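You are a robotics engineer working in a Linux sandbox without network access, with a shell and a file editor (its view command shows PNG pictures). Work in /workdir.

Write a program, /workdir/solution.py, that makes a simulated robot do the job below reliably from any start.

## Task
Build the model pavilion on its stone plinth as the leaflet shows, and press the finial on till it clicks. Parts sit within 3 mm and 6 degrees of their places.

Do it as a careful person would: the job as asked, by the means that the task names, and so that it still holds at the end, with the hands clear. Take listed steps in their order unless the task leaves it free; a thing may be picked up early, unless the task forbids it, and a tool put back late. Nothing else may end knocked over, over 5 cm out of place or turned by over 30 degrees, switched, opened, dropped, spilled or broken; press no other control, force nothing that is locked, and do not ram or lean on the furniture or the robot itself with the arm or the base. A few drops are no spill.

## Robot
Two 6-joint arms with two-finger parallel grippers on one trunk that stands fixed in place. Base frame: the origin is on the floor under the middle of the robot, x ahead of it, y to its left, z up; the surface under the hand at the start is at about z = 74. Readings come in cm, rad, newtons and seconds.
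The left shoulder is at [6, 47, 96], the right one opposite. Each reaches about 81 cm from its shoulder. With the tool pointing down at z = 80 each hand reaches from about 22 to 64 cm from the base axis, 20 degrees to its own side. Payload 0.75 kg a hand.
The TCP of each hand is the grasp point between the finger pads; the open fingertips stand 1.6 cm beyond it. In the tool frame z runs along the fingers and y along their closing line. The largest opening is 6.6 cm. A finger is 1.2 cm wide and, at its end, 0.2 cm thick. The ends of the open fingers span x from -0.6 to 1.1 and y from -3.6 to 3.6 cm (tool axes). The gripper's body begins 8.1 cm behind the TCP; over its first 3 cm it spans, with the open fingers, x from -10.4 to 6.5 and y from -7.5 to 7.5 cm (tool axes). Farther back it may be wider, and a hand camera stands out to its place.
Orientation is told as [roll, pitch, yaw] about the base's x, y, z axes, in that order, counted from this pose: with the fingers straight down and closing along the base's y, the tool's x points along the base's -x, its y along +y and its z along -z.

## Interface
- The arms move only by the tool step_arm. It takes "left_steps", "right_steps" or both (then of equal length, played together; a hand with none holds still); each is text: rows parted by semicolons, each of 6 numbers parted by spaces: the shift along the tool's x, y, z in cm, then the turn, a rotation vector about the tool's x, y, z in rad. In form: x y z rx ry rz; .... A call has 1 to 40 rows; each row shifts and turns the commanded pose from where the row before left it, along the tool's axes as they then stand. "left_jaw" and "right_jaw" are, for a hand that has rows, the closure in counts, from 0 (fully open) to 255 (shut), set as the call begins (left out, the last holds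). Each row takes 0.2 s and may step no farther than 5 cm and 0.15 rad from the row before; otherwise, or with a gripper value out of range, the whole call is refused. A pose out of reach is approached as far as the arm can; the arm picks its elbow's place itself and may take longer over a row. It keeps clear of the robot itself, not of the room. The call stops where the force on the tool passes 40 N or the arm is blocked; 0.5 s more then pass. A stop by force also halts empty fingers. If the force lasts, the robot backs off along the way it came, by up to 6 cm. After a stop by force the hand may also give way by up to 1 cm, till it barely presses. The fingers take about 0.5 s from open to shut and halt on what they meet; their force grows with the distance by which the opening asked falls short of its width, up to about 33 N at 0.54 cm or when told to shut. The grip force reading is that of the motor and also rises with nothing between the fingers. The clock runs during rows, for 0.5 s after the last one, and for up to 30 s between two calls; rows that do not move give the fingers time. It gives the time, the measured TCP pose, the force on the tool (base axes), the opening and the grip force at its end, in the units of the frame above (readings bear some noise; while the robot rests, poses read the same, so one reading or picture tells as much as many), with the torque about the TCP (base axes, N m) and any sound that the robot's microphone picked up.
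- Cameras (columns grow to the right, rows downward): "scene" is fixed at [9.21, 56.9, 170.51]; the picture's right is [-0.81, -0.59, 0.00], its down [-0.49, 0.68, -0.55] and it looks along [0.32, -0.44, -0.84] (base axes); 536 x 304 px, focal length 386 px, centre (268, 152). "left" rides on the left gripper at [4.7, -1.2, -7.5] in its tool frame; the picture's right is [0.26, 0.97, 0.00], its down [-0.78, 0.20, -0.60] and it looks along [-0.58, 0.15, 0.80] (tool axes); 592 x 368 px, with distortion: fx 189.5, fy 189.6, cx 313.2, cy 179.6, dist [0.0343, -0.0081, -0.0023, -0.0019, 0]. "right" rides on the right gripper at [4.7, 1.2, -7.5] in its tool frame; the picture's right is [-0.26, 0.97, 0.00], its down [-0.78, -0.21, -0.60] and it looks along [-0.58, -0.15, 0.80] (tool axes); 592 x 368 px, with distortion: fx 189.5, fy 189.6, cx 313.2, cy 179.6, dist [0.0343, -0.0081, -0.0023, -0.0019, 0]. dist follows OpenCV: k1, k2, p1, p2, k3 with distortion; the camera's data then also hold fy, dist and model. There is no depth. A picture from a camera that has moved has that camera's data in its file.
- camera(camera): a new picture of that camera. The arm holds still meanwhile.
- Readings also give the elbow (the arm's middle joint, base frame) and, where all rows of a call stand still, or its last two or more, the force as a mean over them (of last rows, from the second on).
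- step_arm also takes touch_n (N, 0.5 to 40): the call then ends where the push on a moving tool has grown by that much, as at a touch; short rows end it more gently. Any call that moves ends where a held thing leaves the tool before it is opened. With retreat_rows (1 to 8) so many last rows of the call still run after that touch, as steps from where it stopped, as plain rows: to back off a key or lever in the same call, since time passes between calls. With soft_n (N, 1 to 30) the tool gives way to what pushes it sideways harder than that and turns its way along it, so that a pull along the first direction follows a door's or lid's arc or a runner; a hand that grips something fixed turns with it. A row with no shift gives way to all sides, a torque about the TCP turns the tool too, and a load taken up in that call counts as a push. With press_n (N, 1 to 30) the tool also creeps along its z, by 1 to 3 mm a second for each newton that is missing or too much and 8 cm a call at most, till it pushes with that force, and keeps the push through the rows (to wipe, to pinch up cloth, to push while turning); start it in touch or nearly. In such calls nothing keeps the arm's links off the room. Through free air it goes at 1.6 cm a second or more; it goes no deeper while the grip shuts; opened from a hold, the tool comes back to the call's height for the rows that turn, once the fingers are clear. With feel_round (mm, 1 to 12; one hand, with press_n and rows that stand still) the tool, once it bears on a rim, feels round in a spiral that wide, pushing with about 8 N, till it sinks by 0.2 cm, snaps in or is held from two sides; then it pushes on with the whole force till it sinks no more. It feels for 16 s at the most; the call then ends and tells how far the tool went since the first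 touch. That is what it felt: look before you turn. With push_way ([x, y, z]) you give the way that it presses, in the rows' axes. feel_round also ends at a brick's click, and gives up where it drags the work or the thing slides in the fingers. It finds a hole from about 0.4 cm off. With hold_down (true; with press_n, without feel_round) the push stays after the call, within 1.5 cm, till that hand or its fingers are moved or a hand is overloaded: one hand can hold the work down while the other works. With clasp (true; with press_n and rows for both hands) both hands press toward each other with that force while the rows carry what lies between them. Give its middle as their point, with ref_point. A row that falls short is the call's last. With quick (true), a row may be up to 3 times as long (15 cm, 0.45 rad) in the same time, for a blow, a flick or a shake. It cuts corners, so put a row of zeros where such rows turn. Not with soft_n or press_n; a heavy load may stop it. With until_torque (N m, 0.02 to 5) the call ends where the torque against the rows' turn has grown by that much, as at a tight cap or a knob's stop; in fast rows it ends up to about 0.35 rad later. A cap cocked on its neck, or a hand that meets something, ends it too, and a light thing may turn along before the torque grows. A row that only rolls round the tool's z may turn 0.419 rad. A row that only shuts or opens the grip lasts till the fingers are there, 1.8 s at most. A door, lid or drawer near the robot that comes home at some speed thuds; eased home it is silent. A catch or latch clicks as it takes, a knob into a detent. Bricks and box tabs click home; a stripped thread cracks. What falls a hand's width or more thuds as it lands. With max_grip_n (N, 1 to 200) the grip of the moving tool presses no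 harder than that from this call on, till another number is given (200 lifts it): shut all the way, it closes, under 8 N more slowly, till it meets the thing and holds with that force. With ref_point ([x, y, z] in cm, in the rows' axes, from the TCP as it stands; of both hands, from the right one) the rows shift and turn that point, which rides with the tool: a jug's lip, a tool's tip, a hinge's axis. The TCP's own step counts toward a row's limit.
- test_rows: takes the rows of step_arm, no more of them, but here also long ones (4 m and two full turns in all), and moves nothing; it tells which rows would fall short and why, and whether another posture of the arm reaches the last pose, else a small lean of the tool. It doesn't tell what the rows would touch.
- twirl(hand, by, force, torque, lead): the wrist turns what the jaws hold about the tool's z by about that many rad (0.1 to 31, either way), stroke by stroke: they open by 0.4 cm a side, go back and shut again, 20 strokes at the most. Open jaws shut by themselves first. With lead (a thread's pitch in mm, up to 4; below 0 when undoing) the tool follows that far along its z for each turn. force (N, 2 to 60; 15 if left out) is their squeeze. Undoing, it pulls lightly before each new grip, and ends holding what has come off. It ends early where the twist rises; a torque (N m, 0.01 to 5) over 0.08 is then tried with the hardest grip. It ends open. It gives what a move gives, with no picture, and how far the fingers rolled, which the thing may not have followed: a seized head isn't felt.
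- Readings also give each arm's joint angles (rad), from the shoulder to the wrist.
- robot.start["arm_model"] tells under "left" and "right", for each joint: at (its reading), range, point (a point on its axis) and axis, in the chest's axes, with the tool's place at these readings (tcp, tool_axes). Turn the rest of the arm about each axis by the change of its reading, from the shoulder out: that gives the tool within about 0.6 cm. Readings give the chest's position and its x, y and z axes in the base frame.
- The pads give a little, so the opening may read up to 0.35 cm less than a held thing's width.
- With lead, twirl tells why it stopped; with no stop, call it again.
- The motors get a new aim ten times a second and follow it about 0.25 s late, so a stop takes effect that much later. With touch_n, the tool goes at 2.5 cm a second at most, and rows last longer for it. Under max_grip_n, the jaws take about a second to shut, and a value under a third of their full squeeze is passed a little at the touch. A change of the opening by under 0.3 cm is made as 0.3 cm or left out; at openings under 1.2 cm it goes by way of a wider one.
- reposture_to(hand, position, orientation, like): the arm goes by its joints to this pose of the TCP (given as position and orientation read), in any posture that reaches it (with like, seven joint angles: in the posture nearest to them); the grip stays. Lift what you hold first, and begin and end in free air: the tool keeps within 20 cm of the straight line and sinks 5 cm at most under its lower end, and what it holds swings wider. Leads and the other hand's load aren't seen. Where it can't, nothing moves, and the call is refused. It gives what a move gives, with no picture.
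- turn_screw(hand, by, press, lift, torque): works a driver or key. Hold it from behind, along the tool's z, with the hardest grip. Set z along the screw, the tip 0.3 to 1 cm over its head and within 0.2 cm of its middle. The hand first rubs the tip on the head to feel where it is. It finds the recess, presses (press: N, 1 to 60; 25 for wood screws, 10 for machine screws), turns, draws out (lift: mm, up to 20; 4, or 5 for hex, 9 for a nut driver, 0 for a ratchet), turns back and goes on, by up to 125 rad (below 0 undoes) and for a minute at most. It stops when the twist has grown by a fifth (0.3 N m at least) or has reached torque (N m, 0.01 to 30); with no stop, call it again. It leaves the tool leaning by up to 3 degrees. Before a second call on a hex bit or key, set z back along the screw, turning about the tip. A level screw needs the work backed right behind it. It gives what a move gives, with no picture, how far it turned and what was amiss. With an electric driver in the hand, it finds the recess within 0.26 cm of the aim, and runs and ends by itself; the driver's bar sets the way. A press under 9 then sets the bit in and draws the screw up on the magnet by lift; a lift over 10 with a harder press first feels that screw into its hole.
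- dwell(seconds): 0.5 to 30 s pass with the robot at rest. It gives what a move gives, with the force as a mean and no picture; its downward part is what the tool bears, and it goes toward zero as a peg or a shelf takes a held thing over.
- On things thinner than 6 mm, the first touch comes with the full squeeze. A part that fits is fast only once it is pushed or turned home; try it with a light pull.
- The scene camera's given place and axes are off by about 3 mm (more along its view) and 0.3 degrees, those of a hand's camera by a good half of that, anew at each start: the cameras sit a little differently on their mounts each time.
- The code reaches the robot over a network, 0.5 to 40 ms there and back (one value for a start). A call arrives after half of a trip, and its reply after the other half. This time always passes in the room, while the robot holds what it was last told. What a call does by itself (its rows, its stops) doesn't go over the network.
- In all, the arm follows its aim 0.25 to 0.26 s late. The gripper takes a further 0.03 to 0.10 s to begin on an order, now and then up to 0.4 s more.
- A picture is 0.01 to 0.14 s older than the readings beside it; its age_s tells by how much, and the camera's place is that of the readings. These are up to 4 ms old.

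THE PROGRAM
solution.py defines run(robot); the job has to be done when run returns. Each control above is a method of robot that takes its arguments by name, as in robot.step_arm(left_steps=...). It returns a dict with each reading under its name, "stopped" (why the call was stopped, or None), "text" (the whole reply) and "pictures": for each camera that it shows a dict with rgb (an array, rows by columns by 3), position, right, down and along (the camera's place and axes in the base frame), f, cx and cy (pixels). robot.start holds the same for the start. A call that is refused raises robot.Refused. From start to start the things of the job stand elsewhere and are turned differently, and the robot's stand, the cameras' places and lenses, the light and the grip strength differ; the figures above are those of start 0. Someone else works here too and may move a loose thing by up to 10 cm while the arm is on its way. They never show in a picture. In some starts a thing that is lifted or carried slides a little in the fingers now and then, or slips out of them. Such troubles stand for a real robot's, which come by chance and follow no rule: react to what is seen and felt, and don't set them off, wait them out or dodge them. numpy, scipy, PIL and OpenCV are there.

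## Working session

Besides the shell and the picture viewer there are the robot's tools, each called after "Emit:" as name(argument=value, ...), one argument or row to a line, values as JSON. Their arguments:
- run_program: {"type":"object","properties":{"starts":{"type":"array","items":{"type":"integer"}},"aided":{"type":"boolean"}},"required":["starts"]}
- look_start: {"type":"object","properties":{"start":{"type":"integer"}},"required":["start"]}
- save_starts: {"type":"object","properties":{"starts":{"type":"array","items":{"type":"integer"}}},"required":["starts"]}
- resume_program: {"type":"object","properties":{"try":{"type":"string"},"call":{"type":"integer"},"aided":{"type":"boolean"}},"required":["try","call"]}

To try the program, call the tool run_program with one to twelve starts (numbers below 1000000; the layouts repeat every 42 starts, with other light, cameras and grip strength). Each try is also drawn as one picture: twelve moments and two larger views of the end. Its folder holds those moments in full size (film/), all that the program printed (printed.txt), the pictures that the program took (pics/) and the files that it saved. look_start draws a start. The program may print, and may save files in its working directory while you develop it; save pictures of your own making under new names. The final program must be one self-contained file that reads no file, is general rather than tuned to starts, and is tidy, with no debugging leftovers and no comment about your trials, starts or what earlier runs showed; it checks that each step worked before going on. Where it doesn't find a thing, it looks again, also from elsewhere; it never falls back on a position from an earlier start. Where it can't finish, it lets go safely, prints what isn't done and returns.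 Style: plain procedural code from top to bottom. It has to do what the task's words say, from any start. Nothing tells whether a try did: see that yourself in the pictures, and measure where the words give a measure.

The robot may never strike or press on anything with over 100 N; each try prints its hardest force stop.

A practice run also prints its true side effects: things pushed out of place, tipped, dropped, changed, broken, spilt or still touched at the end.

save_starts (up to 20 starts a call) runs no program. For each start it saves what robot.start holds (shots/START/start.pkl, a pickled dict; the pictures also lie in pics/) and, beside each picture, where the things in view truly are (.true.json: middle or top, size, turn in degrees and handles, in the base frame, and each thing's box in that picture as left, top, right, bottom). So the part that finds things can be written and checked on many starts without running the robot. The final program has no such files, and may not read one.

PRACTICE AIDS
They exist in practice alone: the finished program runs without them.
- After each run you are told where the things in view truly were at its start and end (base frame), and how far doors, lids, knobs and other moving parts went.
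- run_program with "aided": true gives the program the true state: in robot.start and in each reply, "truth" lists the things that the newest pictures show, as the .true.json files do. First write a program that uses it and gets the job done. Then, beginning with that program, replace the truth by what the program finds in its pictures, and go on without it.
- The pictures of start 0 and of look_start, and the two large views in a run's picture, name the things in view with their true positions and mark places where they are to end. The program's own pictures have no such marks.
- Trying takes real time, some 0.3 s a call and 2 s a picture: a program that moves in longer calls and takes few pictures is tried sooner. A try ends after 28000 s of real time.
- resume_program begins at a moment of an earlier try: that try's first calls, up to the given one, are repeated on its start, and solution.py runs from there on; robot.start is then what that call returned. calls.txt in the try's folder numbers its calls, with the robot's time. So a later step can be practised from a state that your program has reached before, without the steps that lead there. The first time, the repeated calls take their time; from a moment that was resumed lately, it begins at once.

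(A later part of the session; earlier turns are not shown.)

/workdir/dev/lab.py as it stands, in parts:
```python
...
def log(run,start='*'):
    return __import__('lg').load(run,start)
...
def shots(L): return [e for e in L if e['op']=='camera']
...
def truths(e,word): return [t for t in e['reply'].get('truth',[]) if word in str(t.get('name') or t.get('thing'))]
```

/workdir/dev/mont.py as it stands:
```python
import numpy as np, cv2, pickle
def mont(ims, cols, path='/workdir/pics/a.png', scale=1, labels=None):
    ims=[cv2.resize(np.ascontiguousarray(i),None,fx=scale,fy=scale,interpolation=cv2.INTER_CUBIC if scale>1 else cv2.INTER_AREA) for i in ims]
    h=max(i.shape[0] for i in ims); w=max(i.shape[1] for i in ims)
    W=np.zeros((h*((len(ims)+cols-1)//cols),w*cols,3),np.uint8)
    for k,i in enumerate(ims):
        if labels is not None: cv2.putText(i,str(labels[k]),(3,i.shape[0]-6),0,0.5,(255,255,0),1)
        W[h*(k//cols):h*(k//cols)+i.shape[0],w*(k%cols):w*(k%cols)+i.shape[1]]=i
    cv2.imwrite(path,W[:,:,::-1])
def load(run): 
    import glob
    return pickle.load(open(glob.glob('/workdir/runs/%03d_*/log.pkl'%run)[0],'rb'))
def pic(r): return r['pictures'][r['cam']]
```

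```bash
cd /workdir/src && cat 75_handling.py 85_job.py
```

```text
# ---------------------------------------------------------------- measuring from close by

IN_HAND = np.diag([0.4, 0.15, 0.4, 0.035, 0.1, 0.035])
BY_KNOB = np.diag([0.4, 0.15, 0.4, 0.13, 0.13, 0.13])
LYING = np.diag([0.5, 0.5, 0.04, 0.015, 0.015, 0.075])
SEATED = np.diag([0.05, 0.05, 0.02, 0.006, 0.006, 0.01])
LET_GO = np.diag([0.27, 0.27, 0.2, 0.045, 0.045, 0.06])
SWAYING = np.diag([0.15, 0.15, 0.02, 0, 0, 0.015])
NEAR_SPANS = (14, 10, 7, 4, 3, 2, 2)


def on_site(world, site):
    """The plinth or the rack, and then the parts that sit on it."""
    return sorted((thing for thing in world['things'] if thing.get('site') == site), key=lambda thing: thing['place'][2, 3])


def site_groups(world, site):
    """Takes all parts of a site to sit as they were last seen to, and tells in what groups they may be off."""
    base, *parts = on_site(world, site)
    for part in parts:
        part['pose'] = base['pose'] @ part.get('seen', part['place'])
    aloft = [part for part in parts if part['place'][2, 3] > 10]
    return [([base] + parts, 0.25 * ON_TABLE)] + [(aloft, SWAYING)] * bool(aloft) + [([part], SEATED) for part in parts]


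def in_hand(arm):
    """A held part as a group: it may slide and turn between the pads."""
    tool, part = tool_pose(arm), arm['held']
    slack = np.kron(np.eye(2), tool[:3, :3]) @ (BY_KNOB if part['kind'] == 'finial' else IN_HAND)
    return [part], slack_at(slack, part['pose'][:3, 3] - carry(tool, PAD[None])[0])


def measure(world, arms, groups, view_slack):
    """Fits things to new views, and the arms' poses with them.

    The first group is sought both far from and near to where it is expected, and what still agrees badly
    from random starts. Tells how well that group agrees with all views, and the others with each view.
    """
    for arm in arms:
        arm['drift'] = np.eye(4)
        if arm['held']:
            arm['held']['pose'] = tool_pose(arm) @ arm['grip']
    views, scene = [look(world, arm) for arm in arms], world['things']
    part, *others = members_of(groups)
    movers, sought = views + [part] + others, np.r_[0, -len(views):0]
    first = [mover['pose'] for mover in movers]
    start, trials = np.zeros((len(groups) + len(views), 6)), []
    for count in range(14):
        steps, _ = fit(views, groups, scene, NEAR_SPANS[3 * (count % 2):], view_slack, start.ravel())
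        good, total = np.transpose([tally([view], others, scene) for view in views])
        shares = np.r_[agreement(views, part, scene), (good + 5) / (total + 5)]
        merit = shares.sum() - 0.08 * length(steps[sought]).sum() - 0.05 * (count > 1)
        note('   trial', count, shares, length(steps[sought]), merit) if count > 1 else 0
        trials.append((merit, shares, steps, [mover['pose'] for mover in movers]))
        _, shares, steps, poses = max(trials, key=lambda trial: trial[0])
        done = count == 13 or (count > 0 and shares.min() > 0.7 - 0.035 * count)
        for mover, pose in zip(movers, poses if done else first):
            mover['pose'] = pose
        if done:
            break
        start, doubted = steps.copy(), sought[shares < 0.65] if count else [0]
        start[doubted] = world['random'].normal(0, 0.5 * np.sqrt(count), (len(doubted), 6))
    for arm, view, pose in zip(arms, views, first):
        arm['drift'] = view['pose'] @ inverse(pose)
        if arm['held']:
            arm['grip'] = inverse(tool_pose(arm)) @ arm['held']['pose']
    return shares


def still_there(world, arm, groups):
    """Measures the first thing of these groups; where it does not show it is lost, unless a search has just confirmed it.

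    More is asked of a beam, half of which still agrees when it has been moved along itself.
    """
    thing = members_of(groups)[0]
    expected, confirmed = thing['pose'], thing.pop('confirmed', False)
    if measure(world, [arm], groups, 2 * VIEW_SLACK)[0] >= (0.6 if thing['kind'] == 'beam' else 0.35):
        return True
    thing['pose'], arm['drift'] = expected, np.eye(4)
    if not confirmed:
        lose(world, thing)
    return confirmed


def grip_unchanged(world, arm):
    """Measures how a part lies in the hand; tells whether that is much as it was thought to."""
    before = arm['grip']
    if measure(world, [arm], [in_hand(arm)], 0 * VIEW_SLACK)[0] < 0.5:
        arm['grip'], arm['held']['pose'] = before, tool_pose(arm) @ before
    note('  grip', difference(arm['grip'], before) * [10, 10, 10, 1000, 1000, 1000])
    return length(difference(inverse(arm['grip']), inverse(before)) * [1, 1, 1, 4, 4, 4]) < 1


# ---------------------------------------------------------------- handling

def come_up(world, arm, tool, opening=None):
    """Brings a tool that is backed off from a pose up to it, ever more exactly; tells whether it got there."""
    return (glide(world, arm, tool @ shift(-4 * Z), 0.6, opening) and glide(world, arm, tool @ shift(-2 * Z), 0.3)
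            and glide(world, arm, tool, 0.17))


def close_on(world, arm, part, grasp):
    """Comes up to a part and grips it; backs off if the fingers are blocked or do not find it as wide as it should be."""
    width, opening = width_in(part['kind'], grasp), opening_for(part['kind'], grasp)
    if come_up(world, arm, part['pose'] @ grasp, opening):
        play(world, arm, [], 5, 0)
        if abs(arm['width'] + PAD_GIVE - width) < (0.11 if part['kind'] == 'beam' else 0.38):
            arm.update(held=part, grip=inverse(tool_pose(arm)) @ part['pose'], tried=np.zeros(3))
            arm['grip'][1, 3] = inverse(grasp)[1, 3]
            return True
    let_go(world, arm, opening)
    return False


def back_off(world, arm, tool):
    glide(world, arm, shift(0.2 * Z) @ tool @ shift(-2 * Z), 1)
    glide(world, arm, shift(0.3 * Z) @ tool @ BACKED_OFF, 1)


def let_go(world, arm, opening):
    """Opens the fingers this wide, or wider where there is room, and backs off."""
    tool, spare = tool_pose(arm), np.array([0, 0.7, 1.4])
    room = hand_room(tool, np.minimum(opening + spare, WIDE_OPEN), surroundings(world, arm), 0.6)
    arm['held'] = None
    play(world, arm, [], 3, opening + spare[(room + 0.05 * spare).argmax()])
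    back_off(world, arm, tool)


def reach_for(world, arm, part, grasp):
    """Brings a hand near its grasp and measures the part from there; tells whether it lies much as it was thought to."""
    expected = part['pose']
    if not travel(world, arm, joints_for(arm, expected @ grasp @ BACKED_OFF), WIDE_OPEN):
        return False
    if not still_there(world, arm, [([part], SEATED)] + site_groups(world, 'rack') if 'site' in part else [([part], LYING)]):
        return False
    return length(difference(part['pose'] @ grasp, expected @ grasp) * [1, 1, 1, 8, 8, 8]) < 2


def pick_up(world, plan):
    """Looks at a part from close by, grips it and lifts it."""
    arm, part, grasp = plan['arm'], plan['part'], plan['grasp']
    if not reach_for(world, arm, part, grasp):
        return False
    if not close_on(world, arm, part, grasp):
        if 'site' not in part:
            lose(world, part)
        return False
    part.pop('site', None)
    tool = tool_pose(arm)
    return glide(world, arm, shift(0.6 * Z) @ tool, 1) and glide(world, arm, shift(3 * Z) @ tool, 1)


def hand_over(world, giver, costs):
    """Passes a part to the other hand in the air; costs are those of the grasps that hand may take."""
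    taker, part = other_arm(world, giver), giver['held']
    kind, things = part['kind'], [ROOM] + without(world['things'], part)
    order = costs.ravel().argsort()[:12]
    grasps = (symmetries(kind)[:, None] @ grasps_of(kind)).reshape(-1, 4, 4)[order]
    places = world['random'].uniform([world['front'] + 6, -15, 86], [48, 15, 102], (8000, 3))
    poses = shift(places) @ random_turns(len(places), world['random'])
    ease = hold_costs(giver, kind, poses, inverse(giver['grip']), things)
    ease += 0.03 * (poses[:, 2, 3] - 90) + 0.05 * np.maximum(world['front'] + 14 - poses[:, 0, 3], 0)
    poses, ease = poses[ease.argsort()[:400]], np.sort(ease)[:400]
    totals = (ease[:, None] + hold_costs(taker, kind, poses[:, None], grasps, things) + costs.ravel()[order]
              + ramp(-arm_room(giver, joints_for(giver, poses @ inverse(giver['grip'])), things), -5, -2)[:, None])
    where, which = np.unravel_index(totals.argmin(), totals.shape)
    if np.isinf(totals.min()) or not travel(world, giver, joints_for(giver, poses[where] @ inverse(giver['grip']))):
        return False
    if not (grip_unchanged(world, giver)
            and travel(world, taker, joints_for(taker, part['pose'] @ grasps[which] @ BACKED_OFF), WIDE_OPEN)):
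        return False
    if measure(world, [giver, taker], [in_hand(giver)], [0 * VIEW_SLACK, 3 * VIEW_SLACK])[0] < 0.35:
        return False
    if not close_on(world, taker, part, grasps[which]):
        return False
    let_go(world, giver, giver['width'] + 1.7)
    return True


def put_down(world, arm, pose):
    """Sets a held part on the table."""
    part = arm['held']
    if not (travel(world, arm, joints_for(arm, shift(3 * Z) @ pose @ inverse(arm['grip']))) and grip_unchanged(world, arm)):
        return False
    for height in 0.7, -0.1:
        glide(world, arm, shift(height * Z) @ pose @ inverse(arm['grip']), 0.3)
    let_go(world, arm, arm['width'] + 1.7)
    part['pose'] = pose
    return True


def set_aside(world, arm):
    """Lays a held part on a free part of the table, however it can rest there, to be looked at afresh."""
    part = arm['held']
    kind, things = part['kind'], [ROOM] + without(world['things'], part)
    turns = spin(X, QUARTER * np.arange(4)) if kind == 'beam' else RESTING[kind]
    stops = (stops_for(world, kind, turns, things)[:, None] @ symmetries(kind)).reshape(-1, 4, 4)
    for rise in shift(np.outer([0, 0, 0.5, 1, 2, 3, 5, 8], Z)):
        costs = hold_costs(arm, kind, rise @ stops, inverse(arm['grip']), things, GRACE)
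        costs += world['random'].uniform(0, 0.5, len(stops))
        if np.isfinite(costs.min()) and put_down(world, arm, rise @ stops[costs.argmin()]):
            lose(world, part)
            break


# ---------------------------------------------------------------- the job

ROUNDS = 9


def move_on(world, arm, slot, plan):
    """Takes a held part one stage nearer its slot: into it, to the other hand, or to a stop on the table.

    Each of these costs the more the more often it has been tried with this grip.
    """
    part, grasp = arm['held'], inverse(arm['grip'])
    kind, things = part['kind'], [ROOM] + without(world['things'], part)
    stops = (plan['stops'][:, None] @ symmetries(kind)).reshape(-1, 4, 4)
    options = (place_costs(arm, kind, goal_of(world, slot), grasp[None], things, GRACE)[:, 0],
               meeting_costs(kind, grasp) + plan['onward'][OTHER[arm['hand']]],
               hold_costs(arm, kind, stops, grasp, things, GRACE) + np.repeat(plan['stop costs'], PINCHES[kind][1]))
    placing, passing, stopping = (costs + tried * world['random'].uniform(0.5, 0.9, costs.shape)
                                  for costs, tried in zip(options, arm['tried']))
    least = [costs.min(initial=np.inf) for costs in (placing, passing, stopping)]
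    choice = np.argmin(least)
    arm['tried'][choice] += 1
    note('  move_on', np.array(least))
    if np.isinf(least[choice]) or arm['tried'].sum() > 5 or without(in_the_way(world, slot), part):
        set_aside(world, arm)
    elif choice == 0:
        seat(world, arm, dict(slot, place=slot['place'] @ symmetries(kind)[placing.argmin()]))
    elif choice == 1:
        hand_over(world, arm, passing)
    else:
        put_down(world, arm, stops[stopping.argmin()])


def loose_parts(world, kind):
    """The parts of a kind that are still to be placed; any that lie on the pavilion have to go first."""
    parts = [thing for thing in world['things'] if thing['kind'] == kind and thing.get('site') != 'plinth']
    return [part for part in parts if np.abs((inverse(world['plinth']['pose']) @ part['pose'])[:2, 3]).max() < 8.2] or parts


def in_the_way(world, slot):
    """The loose parts of its kind that lie in or across a slot, the topmost first."""
    probes = carry(goal_of(world, slot), SHAPES[slot['kind']]['probes'])
    return sorted((part for part in loose_parts(world, slot['kind']) if gaps(probes, [part]).min() < 0.6),
                  key=lambda part: -part['pose'][2, 3])


def fill(world, slot, attempt):
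    """Gets a part into a slot, going on from whatever has become of it; tells whether one sits there."""
    kind, place, plan = slot['kind'], slot['place'], None
    for count in range(2 * ROUNDS):
        for thing in world['lost']:
            if thing['kind'] in (kind, 'plinth') and not (seek(world, thing) or seek(world, thing)):
                return False
        holders, parts = [arm for arm in world['arms'].values() if arm['held']], loose_parts(world, kind)
        for part in parts:
            if not holders and is_home(world, slot, part):
                part.update(site='plinth', place=place, seen=place, pose=world['plinth']['pose'] @ place)
                return True
        with contextlib.suppress(Slipped):
            if holders and plan:
                move_on(world, holders[0], slot, plan)
            elif holders:
                set_aside(world, holders[0])
            elif count >= ROUNDS:
                break
            elif not any(nudge(world, part, slot) for part in parts):
                plan = plan_for(world, in_the_way(world, slot)[:1] or parts, goal_of(world, slot), 0.2 * count + attempt)
                if np.isfinite(plan['cost']):
                    pick_up(world, plan)
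                elif not rake(world, plan['part']):
                    lose(world, plan['part'])
                    break
    return False
```

```bash
cd /workdir/dev && python3 show.py 045:149 beam big zoom post 581 590 593 594 && ls ../runs/045_start149 2>/dev/null | head; ls .. 
```

```text
calls.txt
film
film.png
log.part00
log.part01
log.part02
pics
printed.txt
solution.py
dev
pics
runs
shots
solution.py
src
src_026
src_027
start0
```

View /workdir/pics/a.png

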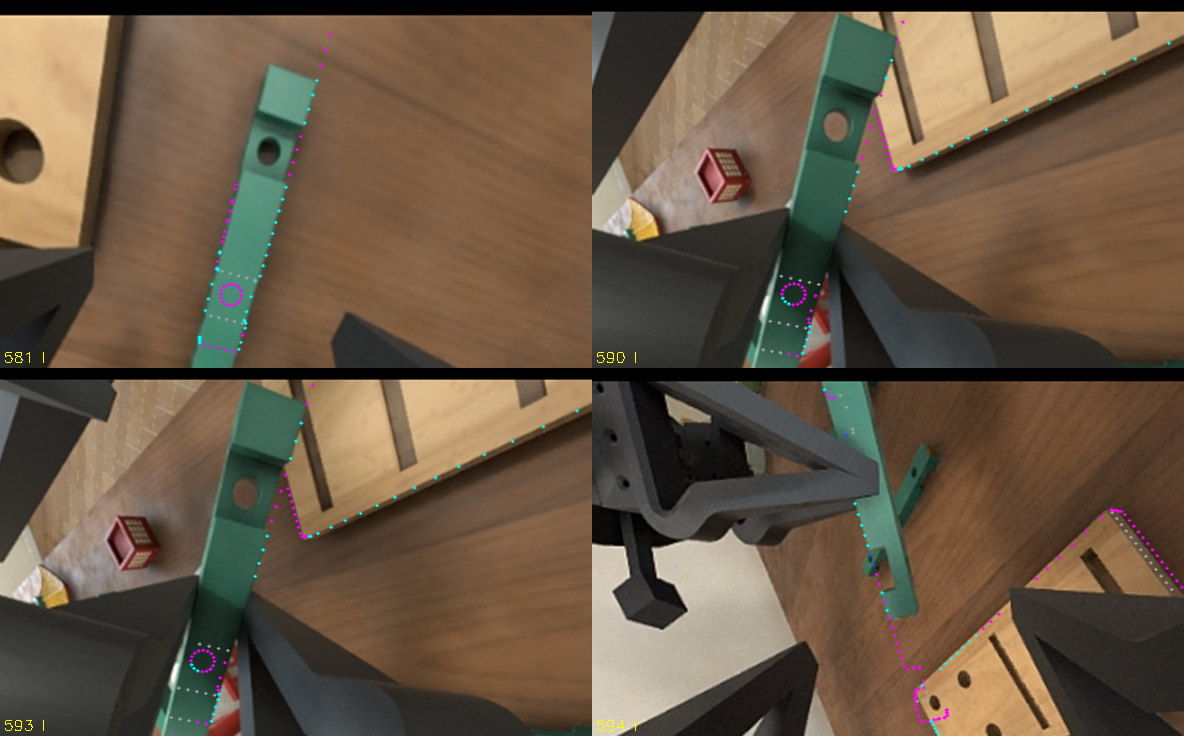

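```bash
cd /workdir/dev && cat lab.py | head -80 && cat > /tmp/q.py <<'E'
exec(open('lab.py').read())
L=log('045',149)
n=0;last=None
for e in L:
    if e.get('op') in('camera','step_arm','start'):
        try:
            t=truths(e,'beam')
        except Exception as ex:
            continue
        if t and e.get('n',0)<600:
            print(e.get('n'),t)
E
python3 /tmp/q.py 2>&1 | cut -c1-330 | awk 'NR%4==1' | tail -40
```

```text
import os; os.environ["OPENBLAS_NUM_THREADS"]=os.environ["OMP_NUM_THREADS"]="1"
import sys,glob,pickle,time,os
sys.path.insert(0,'/workdir/dev')
from mont import *
for f in sorted(glob.glob('/workdir/src/[0-9]*.py')): exec(compile(open(f).read(),f,'exec'))
np.set_printoptions(linewidth=200,suppress=True,precision=3)
def read_joints(r,h):
    T=shift(np.array(r[h+'_position'])-SHOULDER[h]); T[:3,:3]=Rotation.from_euler('xyz',r[h+'_orientation']).as_matrix()@np.diag([-1.,1,-1])
    return backward(T)
X14=pickle.load(open('/workdir/dev/X14.pkl','rb'))
def oldview(r):
    h=r['cam']; p=pic(r); arm={'hand':h,'errors':X14[h],'joints':read_joints(r['read'],h),'lens':lens(p),'drift':np.eye(4)}
    v=make_view(p,tool_pose(arm)@camera_mount(h,X14[h]),finger_mask(arm,r['read'][h+'_width'])); v['rgb']=p['rgb']; v['arm']=arm; v['blockers']=[]
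    return v
def overlay(v,things,scene=None,size=(440,330),match=True,zoom=None,at=None):
    scene=scene or things
    rgb=(255*(v['light']/65535)**(1/2.2)).astype(np.uint8)
    P,ok=project(v,carry(things[0]['pose'],things[0]['shape']['points']) if at is None else at)
    P=np.clip(P,0,v['size']); lo,hi=P.min(0)-8,P.max(0)+8; c=(lo+hi)/2; k=zoom or min(7,(np.array(size)/(hi-lo)).min())
    o=np.array(size)/2-k*c
    im=cv2.warpAffine(rgb,np.c_[k*np.eye(2),o],size,flags=cv2.INTER_CUBIC)
    for t in things:
        e=outline(v,t,scene); off,s=match_edges(v,e,3)
        for p,b,r,d,g in zip(e['pixels'],e['border'],e['rim'],off,s):
            col=((0,255,255) if b or r else (60,60,255)) if g and abs(d)<1 else ((255,0,255) if b or r else (160,160,160))
            cv2.circle(im,tuple((16*(k*p+o)).astype(int)),16,col,-1,cv2.LINE_AA,4)
    return im
def ray(v,uv):
    K=np.array([[v['focal'][0],0,v['centre'][0]],[0,v['focal'][1],v['centre'][1]],[0,0,1]])
    n=cv2.undistortPoints(np.array(uv,float).reshape(-1,1,2),K,v['distortion']).ravel()
    return unit(v['pose'][:3,:3]@np.r_[n,1])
def tri(obs):
    A=0;b=0
    for v,uv in obs:
        d=ray(v,uv); M=np.eye(3)-np.outer(d,d); A=A+M; b=b+M@v['pose'][:3,3]
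    return np.linalg.solve(A,b)
def fit_shape(views,build,par,poses,extra=(),slack=(.3,.3,.02,.002,.002,.05),its=6,sd=0.3,vs=(.04,.04,.04,.002,.002,.002)):
    """joint fit of shape parameters, poses and views"""
    names=list(par); x=np.array([par[n] for n in names],float); x0=x.copy()
    things=[{'shape':build(**par),'pose':p} for p in poses]; scene=things+list(extra)
    fit(views,[([t],np.diag(slack)) for t in things],scene,(10,6,4),vs)
    n=len(x); N=n+6*len(things)+6*len(views); tot=np.zeros(N)
    from scipy.spatial import cKDTree
    for it in range(its):
        span=[6,4,3,3,2,2,2,2,2,2][it]; sh=build(**dict(zip(names,x)))
        for t in things: t['shape']=sh
        D=[]
        key=lambda E:np.c_[E[:,:3],E[:,6:9]+E[:,9:12]]
        for k in range(n):
            E2=build(**dict(zip(names,x+1e-3*np.eye(n)[k])))['edges']; d,i=cKDTree(key(E2)).query(key(sh['edges']))
            D.append(np.where((d<0.02)[:,None],(E2[i,:3]-sh['edges'][:,:3])/1e-3,0))
        D=np.array(D); Js=[];ms=[]
        for vi,v in enumerate(views):
            for ti,t in enumerate(things):
                e=outline(v,t,scene); off,s=match_edges(v,e,span); P=e['points'][s]
                pull=np.stack([((project(v,P+0.001*a)[0]-e['pixels'][s])*e['normals'][s]).sum(1)/0.001 for a in np.eye(3)],1)
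                J=np.zeros((len(P),N)); J[:,:n]=np.einsum('kij,ij->ik',D[:,e['index'][s]]@t['pose'][:3,:3].T,pull)*sd
                J[:,n+6*ti:n+6*ti+6]=np.c_[pull,np.cross(P-t['pose'][:3,3],pull)]*slack
                o=n+6*len(things)+6*vi; J[:,o:o+6]=-np.c_[pull,np.cross(P-v['pose'][:3,3],pull)]*vs
                Js.append(J);ms.append(off[s])
        sp=.15+.15*span; J=np.vstack(Js)/sp; m=np.concatenate(ms)/sp; st=np.zeros(N)
        for soft in (6,3,2,2):
            w=1/(1+((m-J@st)/soft)**2); H=(J.T*w)@J+np.eye(N); st=np.linalg.solve(H,(J.T*w)@m-tot)
        tot+=st; x=x+st[:n]*sd
        for ti,t in enumerate(things): t['pose']=nudged(t['pose'],st[n+6*ti:n+6*ti+6]*slack)
        for vi,v in enumerate(views): o=n+6*len(things)+6*vi; v['pose']=nudged(v['pose'],st[o:o+6]*vs)
    er=np.sqrt(np.diag(np.linalg.inv(H)))[:n]*sd
    print(', '.join('%s=%.3f(%.3f)'%a for a in zip(names,x,er)),'med px %.2f'%(np.median(abs(m-J@st))*sp),'agree',[round(float(agreement(views,t,scene)),2) for t in things],things[0]['pose'][:3,3])
    return things
def place_at(x,y,z,yaw): return shift([x,y,z])@spin(Z,np.radians(yaw))

def dress(o,seen=None):
    seen=set() if seen is None else seen
    if id(o) in seen: return o
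    if isinstance(o,dict):
        seen.add(id(o))
        for v in list(o.values()): dress(v,seen)
        if 'kind' in o and 'pose' in o: o['shape']=SHAPES[o['kind']]
    elif isinstance(o,(list,tuple)):
        for v in o: dress(v,seen)
```

```bash
cd /workdir/src && cat 40_vision.py
```

```text
# ---------------------------------------------------------------- pictures

def project(view, points):
    """Pixel places of points, and whether they lie in the picture."""
    local = (points - view['pose'][:3, 3]) @ view['pose'][:3, :3]
    depth = np.maximum(local[..., 2], 0.2)
    x, y = local[..., 0] / depth, local[..., 1] / depth
    k1, k2, p1, p2 = view['distortion'][:4]
    spread = np.minimum(x * x + y * y, 4.0)
    gain = 1 + k1 * spread + k2 * spread ** 2
    near_x, near_y = np.clip(x, -2, 2), np.clip(y, -2, 2)
    bent = np.stack([x * gain + 2 * p1 * near_x * near_y + p2 * (spread + 2 * near_x ** 2),
                     y * gain + 2 * p2 * near_x * near_y + p1 * (spread + 2 * near_y ** 2)], -1)
    pixels = bent * view['focal'] + view['centre']
    return pixels, (local[..., 2] > 1) & ((pixels > 2) & (pixels < view['size'] - 3)).all(-1)


def sample(image, pixels):
    """The image, from 0 to 1, at a two-dimensional array of pixel places."""
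    values = cv2.remap(image, pixels.astype(np.float32), None, cv2.INTER_LINEAR, borderMode=cv2.BORDER_REPLICATE)
    return values / np.float32(np.iinfo(image.dtype).max)


def lens(picture):
    return {'focal': np.array([picture['f'], picture.get('fy', picture['f'])]),
            'centre': np.array([picture['cx'], picture['cy']]) - 0.5,
            'distortion': np.array(picture.get('dist', np.zeros(5))),
            'size': np.array(picture['rgb'].shape[1::-1])}


def silhouette(view, things):
    """The pixels that these things cover, and a little more."""
    mask = np.zeros(view['size'][::-1], np.uint8)
    for thing in things:
        for body in thing['shape']['solids']:
            points = carry(thing['pose'], body['points'])
            if ((points - view['pose'][:3, 3]) @ view['pose'][:3, 2]).max() > 1:
                cv2.fillConvexPoly(mask, cv2.convexHull(project(view, points)[0].round().astype(np.int32)), 255)
    return cv2.dilate(mask, np.ones((7, 7), np.uint8))


def colours_in(picture):
    """A picture in linear light, with a map for each colour of how much each pixel has it."""
    light = (picture['rgb'].astype(np.float32) / 255) ** 2.2
    red, green, blue = np.moveaxis(np.log(cv2.GaussianBlur(light, (0, 0), 0.6) + 0.002), -1, 0)
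    warm, golden = red - green, green - blue
    wood = (warm > 0.45) & (warm < 1.1) & (np.abs(golden - warm) < 0.3)
    level, cast = np.median([green[wood], (golden - warm)[wood]], 1) if wood.sum() > 2000 else (np.log(0.1), 0)
    bright = green - level
    maps = [ramp(warm - 0.5 * golden, 0.65, 1.15),
            ramp(-warm, 0.1, 0.6) * ramp(golden, -0.15, 0.1),
            ramp(golden - 0.5 * warm, 0.7, 1.15) * ramp(warm, -0.15, 0.05),
            ramp(-warm, -0.5, -0.3) * ramp(warm, -0.45, -0.25) * ramp(-golden, -1.0, -0.75) * ramp(bright, -0.3, 0.5),
            ramp(warm, 0.2, 0.35) * ramp(-warm, -1.2, -0.9) * ramp(warm - golden, -0.8, -0.5) * ramp(bright, 0.1, 0.7),
            ramp(golden - warm - cast, 0.15, 0.85) * ramp(warm, -0.15, 0.0)]
    return {'light': np.uint16(light * 65535), 'maps': np.uint8(np.array(maps) * 255)}


def in_sight(view, points):
    """Pixel places of points, and whether they lie in the picture and clear of the hand's own fingers."""
    pixels, shown = project(view, points)
    column, row = np.moveaxis(np.clip(pixels, 0, view['size'] - 1).astype(int), -1, 0)
    return pixels, shown & (view['blind'][row, column] == 0)


def first_hits(eye, points, things):
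    """For rays from eye to points: how far along they first meet a thing (1 at the point), and its colour."""
    reach, colour = np.full(len(points), np.inf), np.full(len(points), -1)
    ways = unit(points - eye)
    for thing in things:
        middle = middle_of(thing) - eye
        near = np.flatnonzero(middle @ middle - np.maximum(ways @ middle, 0) ** 2 < thing['shape']['radius'] ** 2)
        if len(near) == 0:
            continue
        start = (eye - thing['pose'][:3, 3]) @ thing['pose'][:3, :3]
        rays = (points[near] - eye) @ thing['pose'][:3, :3]
        for body in thing['shape']['solids']:
            slope = rays @ body['faces'][:, :3].T + 1e-12
            crossing = -(body['faces'][:, :3] @ start + body['faces'][:, 3]) / slope
            enter = np.where(slope < 0, crossing, 0).max(1)
            hit = (enter < np.where(slope > 0, crossing, np.inf).min(1)) & (enter < reach[near])
            reach[near[hit]] = enter[hit]
            colour[near[hit]] = COLOURS.index(body['colour'])
    return reach, colour


def outline(view, thing, scene):
    """The samples of a thing's edges that this view should show, with their outward normals in the picture."""
    edges, pose, eye = thing['shape']['edges'], thing['pose'], view['pose'][:3, 3]
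    points = carry(pose, edges[:, :3])
    along, face_a, face_b = (edges[:, k:k + 3] @ pose[:3, :3].T for k in (3, 6, 9))
    sort, colour = edges[:, 12].astype(int), edges[:, 13].astype(int)
    toward, distance = unit(eye - points), length(eye - points)
    front_a, front_b = dot(toward, face_a), dot(toward, face_b)
    border = (sort != RIM) & (front_a * front_b < 0)
    glossy = (sort == CREASE) & (np.maximum(front_a, front_b) < 0.3)
    pixels, shown = in_sight(view, points)
    shown &= border | ((sort == RIM) & (front_a > 0.25)) | ((sort == CREASE) & (np.minimum(front_a, front_b) > 0.2))
    keep = np.flatnonzero(shown)
    zoom = np.maximum(7 / distance[keep], 1)
    scale = zoom * distance[keep] / view['focal'][0]
    outward = np.where((sort == RIM)[:, None], face_b, face_a + face_b)[keep]
    across = unit(np.cross(along[keep], toward[keep]))
    step = across * np.where(dot(across, outward) < 0, -scale, scale)[:, None]
    reach, met = first_hits(eye, np.vstack([points[keep] + k * step for k in (-1, 0.3, 2.5)]), scene + view['blockers'])
    gap = (reach - 1).reshape(3, -1) * distance[keep]
    own, _, beyond = met.reshape(3, -1)
    free = (gap.min(0) > -0.5 - 8 * scale) & (gap[1] > -0.05 - 1.5 * scale) & (own == colour[keep])
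    run = unit(project(view, points[keep] + 0.01 * along[keep])[0] - pixels[keep])
    normals = np.c_[run[:, 1], -run[:, 0]]
    normals *= np.sign(dot(project(view, points[keep] + step)[0] - pixels[keep], normals))[:, None]
    found = {'points': points[keep], 'pixels': pixels[keep], 'normals': normals, 'zoom': zoom, 'colour': colour[keep],
             'rim': sort[keep] == RIM, 'border': border[keep] & (beyond != colour[keep]),
             'faint': border[keep] & (beyond == colour[keep]) & (gap[2] > 0.3),
             'rough': (edges[keep, 14] + 0.1 * glossy[keep]) / scale, 'index': keep}
    return {name: values[free] for name, values in found.items()}


def match_edges(view, edges, span):
    """Looks up to span pixels to both sides of each edge sample; gives the offsets and which are sound."""
    count = len(edges['pixels'])
    if count == 0 or span == 0:
        return np.zeros(count), edges['border'] | edges['rim'] | edges['faint']
    steps = np.arange(-span - 4, span + 4.01, 0.5)
    places = edges['pixels'][:, None] + edges['normals'][:, None] * np.outer(edges['zoom'], steps)[..., None]
    sideways = (edges['normals'][:, ::-1] * [0.8, -0.8])[:, None]
    light = sum(sample(view['light'], places + k * sideways) for k in (-1, 0, 1)) / 3
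    member = np.stack([sample(colour_map, places) for colour_map in view['maps']])[edges['colour'], np.arange(count)]
    shade = np.log(light.sum(2) + 0.01)
    member, shade = cv2.blur(member, (3, 1)), cv2.blur(shade, (3, 1))
    inner, outer = np.roll(member, 3, 1), np.roll(member, -3, 1)
    darker = np.roll(shade, 3, 1) - np.roll(shade, -3, 1)
    crease = 2 * np.minimum(np.abs(darker), 0.45) * np.minimum(inner, outer) * (edges['faint'][:, None] | (span <= 3))
    score = np.where(edges['border'][:, None], inner - outer,
                     np.where(edges['rim'][:, None], np.tanh(1.5 * darker) * (0.5 + inner / 2), crease))
    score = score * (np.abs(steps) <= span + 0.5) * (sample(view['blind'], places) < 0.5)
    best = (score - 0.2 * np.abs(steps) / span).argmax(1)
    rows = np.arange(count)
    contrast = light[rows, np.maximum(best - 4, 0)] - light[rows, np.minimum(best + 4, len(steps) - 1)]
    slope = ((np.roll(light, 1, 1) - np.roll(light, -1, 1)) * contrast[:, None]).sum(2)
    shiny = edges['border'] & (edges['colour'] == COLOURS.index('gold'))
    slope[shiny] = -np.gradient(member, axis=1)[shiny]
    slope = cv2.GaussianBlur(slope, (5, 1), 1.0)
    peak = np.where(np.abs(np.arange(len(steps)) - best[:, None]) <= 3, slope, -np.inf).argmax(1)
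    peak = np.clip(peak, 1, len(steps) - 2)
    before, top, after = slope[rows, peak - 1], slope[rows, peak], slope[rows, peak + 1]
    offsets = steps[peak] + 0.25 * np.clip((before - after) / np.minimum(before - 2 * top + after, -1e-12), -2, 2)
    return offsets, (score[rows, best] > 0.3) & (top >= np.maximum(before, after))


def leverage(view, edges, origin):
    """By how many pixels each edge sample moves outward with a step of its thing about origin, and of the view."""
    points = edges['points']
    moved = project(view, points + 0.001 * np.eye(3)[:, None])[0] - edges['pixels']
    pull = (dot(moved, edges['normals']) / edges['zoom']).T / 0.001
    return np.c_[pull, np.cross(points - origin, pull), -pull, np.cross(view['pose'][:3, 3] - points, pull)]


def evidence(edges, rows, weight):
    """The normal matrix of these rows, less what a common shift or swelling of the edges would explain."""
    common = np.c_[0.1 * edges['normals'], 0.3 * edges['border'], 0.3 * edges['rim']]
    shared = (common.T * weight) @ rows
    return (rows.T * weight) @ rows - shared.T @ np.linalg.solve((common.T * weight) @ common + np.eye(4), shared)


def slack_at(slack, offset):
    """The same slack, told for a point that lies at offset."""
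    return np.r_[slack[:3] + np.cross(slack[3:].T, offset).T, slack[3:]]


def freedom(thing, groups, point):
    """How the step of a thing about point follows from the steps of all groups, in units of their slack."""
    return np.hstack([slack_at(slack, point - members[0]['pose'][:3, 3]) if among(thing, members) else 0 * slack
                      for members, slack in groups])


def members_of(groups):
    return list({id(thing): thing for members, _ in groups for thing in members}.values())


def fit(views, groups, scene, spans, view_slack, start=0.0):
    """Moves rigid groups of things, and the views, till the things' edges lie on those in the pictures.

    A group is (things, slack): slack is a 6 x 6 matrix whose columns are the steps by which the group
    may be off, about the origin of its first thing. view_slack tells the same of each camera as six figures.
    The search begins at the steps in start. Gives the steps taken, in units of their slack, and their
    information matrix; a span of 0 only foretells it.
    """
    things = members_of(groups)
    groups = groups + [([view], np.diag(row)) for view, row in zip(views, np.broadcast_to(view_slack, (len(views), 6)))]
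    first = [mover['pose'] for mover in things + views]
    freedoms = [freedom(mover, groups, pose[:3, 3]) for mover, pose in zip(things + views, first)]

    def move(steps):
        for mover, pose, free in zip(things + views, first, freedoms):
            mover['pose'] = nudged(pose, free @ steps)
        return steps

    total = move(np.zeros(6 * len(groups)) + start)
    for span in spans:
        blocks = []
        for (v, view), (t, thing) in itertools.product(enumerate(views, len(things)), enumerate(things)):
            edges = outline(view, thing, scene)
            offsets, sound = match_edges(view, edges, span)
            if sound.any():
                free = np.r_[freedoms[t], freedoms[v]]
                index = np.flatnonzero(free.any(0))
                blocks.append((edges, np.c_[leverage(view, edges, thing['pose'][:3, 3]) @ free[:, index], offsets],
                               sound / ((0.15 + 0.15 * (span or 2)) ** 2 + edges['rough'] ** 2), np.r_[index, -1]))
        step = np.zeros(len(total))
        for softness in (6, 3, 2, 1.5, 1.5) if span else (1,):
            normal = np.zeros((len(total) + 1,) * 2)
            for edges, rows, weight, index in blocks:
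                miss = rows @ np.r_[step, -1][index]
                normal[np.ix_(index, index)] += evidence(edges, rows, weight / (1 + weight * (miss / softness) ** 2) ** 2)
            step = np.linalg.solve(normal[:-1, :-1] + np.eye(len(total)), normal[:-1, -1] - total)
        total = move(total + step)
    return total.reshape(-1, 6), normal[:-1, :-1]


def tally(views, things, scene):
    """How many samples of these things' borders and rims the views show where they should be, and of how many."""
    good = count = 0
    for view, thing in itertools.product(views, things):
        edges = outline(view, thing, scene)
        offsets, sound = match_edges(view, edges, 3)
        telling = (edges['border'] + edges['rim'] + 0.3 * edges['faint']) / (1 + 5 * (edges['colour'] == COLOURS.index('tan')))
        good += telling @ (sound & (np.abs(offsets) < 1 + edges['rough']))
        count += telling.sum()
    return good, count


def agreement(views, thing, scene, least=12):
    """The share of a thing's outline, of least samples or more, that the views show where it should be."""
    good, count = tally(views, [thing], scene)
    return good / max(count, least)
```

```bash
cd /workdir/dev && sed -n 80,140p lab.py; cat > /tmp/q.py <<'E'
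exec(open('lab.py').read())
L=log('045',149)
S=shots(L)
print(type(S), len(S))
it=S.items() if isinstance(S,dict) else enumerate(S)
for n,e in it:
    if n<600:
        t=[x for x in (e.get('truth') or []) if 'beam' in str(x.get('name'))]
        t=[np.round(x.get('middle',x.get('top')),1).tolist() for x in t]
        t=[x for x in t if x[0]<38 and x[1]>25]
        if t: print(n,t)
E
python3 /tmp/q.py 2>&1 | cut -c1-330 | tail -30
```

```text
        for v in o: dress(v,seen)
    return o
def log(run,start='*'):
    return __import__('lg').load(run,start)
def rgb_of(e): return cv2.imdecode(e['reply']['pictures'][e['kw']['camera']]['rgb'],1)
def view_of(e,world=None):
    w=dress(e['world']); h=e['kw']['camera']; p=dict(e['reply']['pictures'][h],rgb=rgb_of(e))
    if world:
        for k in HANDS: w['arms'][k]['errors']=world['arms'][k]['errors']
    class R:
        def camera(s,camera): return {'pictures':{h:p}}
    v=look(dict(w,robot=R()),w['arms'][h]); v['rgb']=p['rgb']; v['n']=e['n']; return v
def shots(L): return [e for e in L if e['op']=='camera']
def notes(L,a=0,b=1e9):
    for e in L:
        if e['op']=='note' and a<=e['n']<=b: print(e['n'],e['text'])
def note(*a): print(*a)
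def resurvey(L,G):
    """runs survey again on logged pictures"""
    S=shots(L); w=dress(pickle.loads(pickle.dumps(S[0]['world']))); w['things']=[]
    S=[e for e in S if len(e['world']['things'])<3][:20]
    V=[view_of(e,w) for e in S]; first=[v for v,e in zip(V,S) if not e['world']['things']]
    keep={k:G[k] for k in ('overview','views_around','park')}
    G['overview']=lambda *a:list(first); G['park']=lambda *a:None
    G['views_around']=lambda w,arm,*a:[v for v in V[len(first):] if v['hand']==arm['hand']]
    ok=survey(w,0); G.update(keep)
    return ok,w,V
G=globals()
def eul(T): return Rotation.from_matrix(T[:3,:3]).as_euler('xyz',True)
def surveyed(st):
    w,V=dress(pickle.load(open('/workdir/dev/sv%d.pkl'%st,'rb')))
    for v in V:
        n=colours_in(v)
        v.update(light=n['light'],maps=n['maps'],blind=v['blind'])
    return w,V
SV=[14,3,11,31,38,35,22]
def layout(st): 
    w=dress(pickle.load(open('/workdir/dev/layouts.pkl','rb'))[st])
    for a in w['arms'].values(): a['joints']=DRAWN_IN.copy()
    w['plinth']['seen']=UPRIGHT; w['front']=min(carry(t['pose'],t['shape']['points'])[:,0].min() for t in w['things'])
    return w
if os.path.exists('/workdir/pics/a.png'): os.remove('/workdir/pics/a.png')

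MM=np.array([10,10,10,1000,1000,1000])
def upgrade(w):
    rack=[t for t in w['things'] if t['kind']=='rack']
    for t in w['things']:
        if 'site' in t: continue
        if 'place' in t: t['site']='plinth'
        elif t['kind']=='rack': t.update(site='rack',place=UPRIGHT)
        elif rack and not among(t,[a['held'] for a in w['arms'].values()]):
            for k,p in IN_RACK:
                if k==t['kind'] and length((rack[0]['pose']@p-t['pose'])[:3,3])<1: t.update(site='rack',place=p)
    return w
def replayed(L,n,count=2):
    """the world before the measurement whose first picture is call n, with a robot that gives its pictures"""
    S=[e for e in shots(L) if e['n']>=n][:count]; w=fixed_places(upgrade(dress(pickle.loads(pickle.dumps(S[-1]["world"])))))
    P={e['kw']['camera']:dict(e['reply']['pictures'][e['kw']['camera']],rgb=rgb_of(e)) for e in S}
    class R:
        def camera(s,camera): return {'pictures':P}
    w['robot']=R(); return w,[w['arms'][e['kw']['camera']] for e in S]
<class 'list'> 262
```

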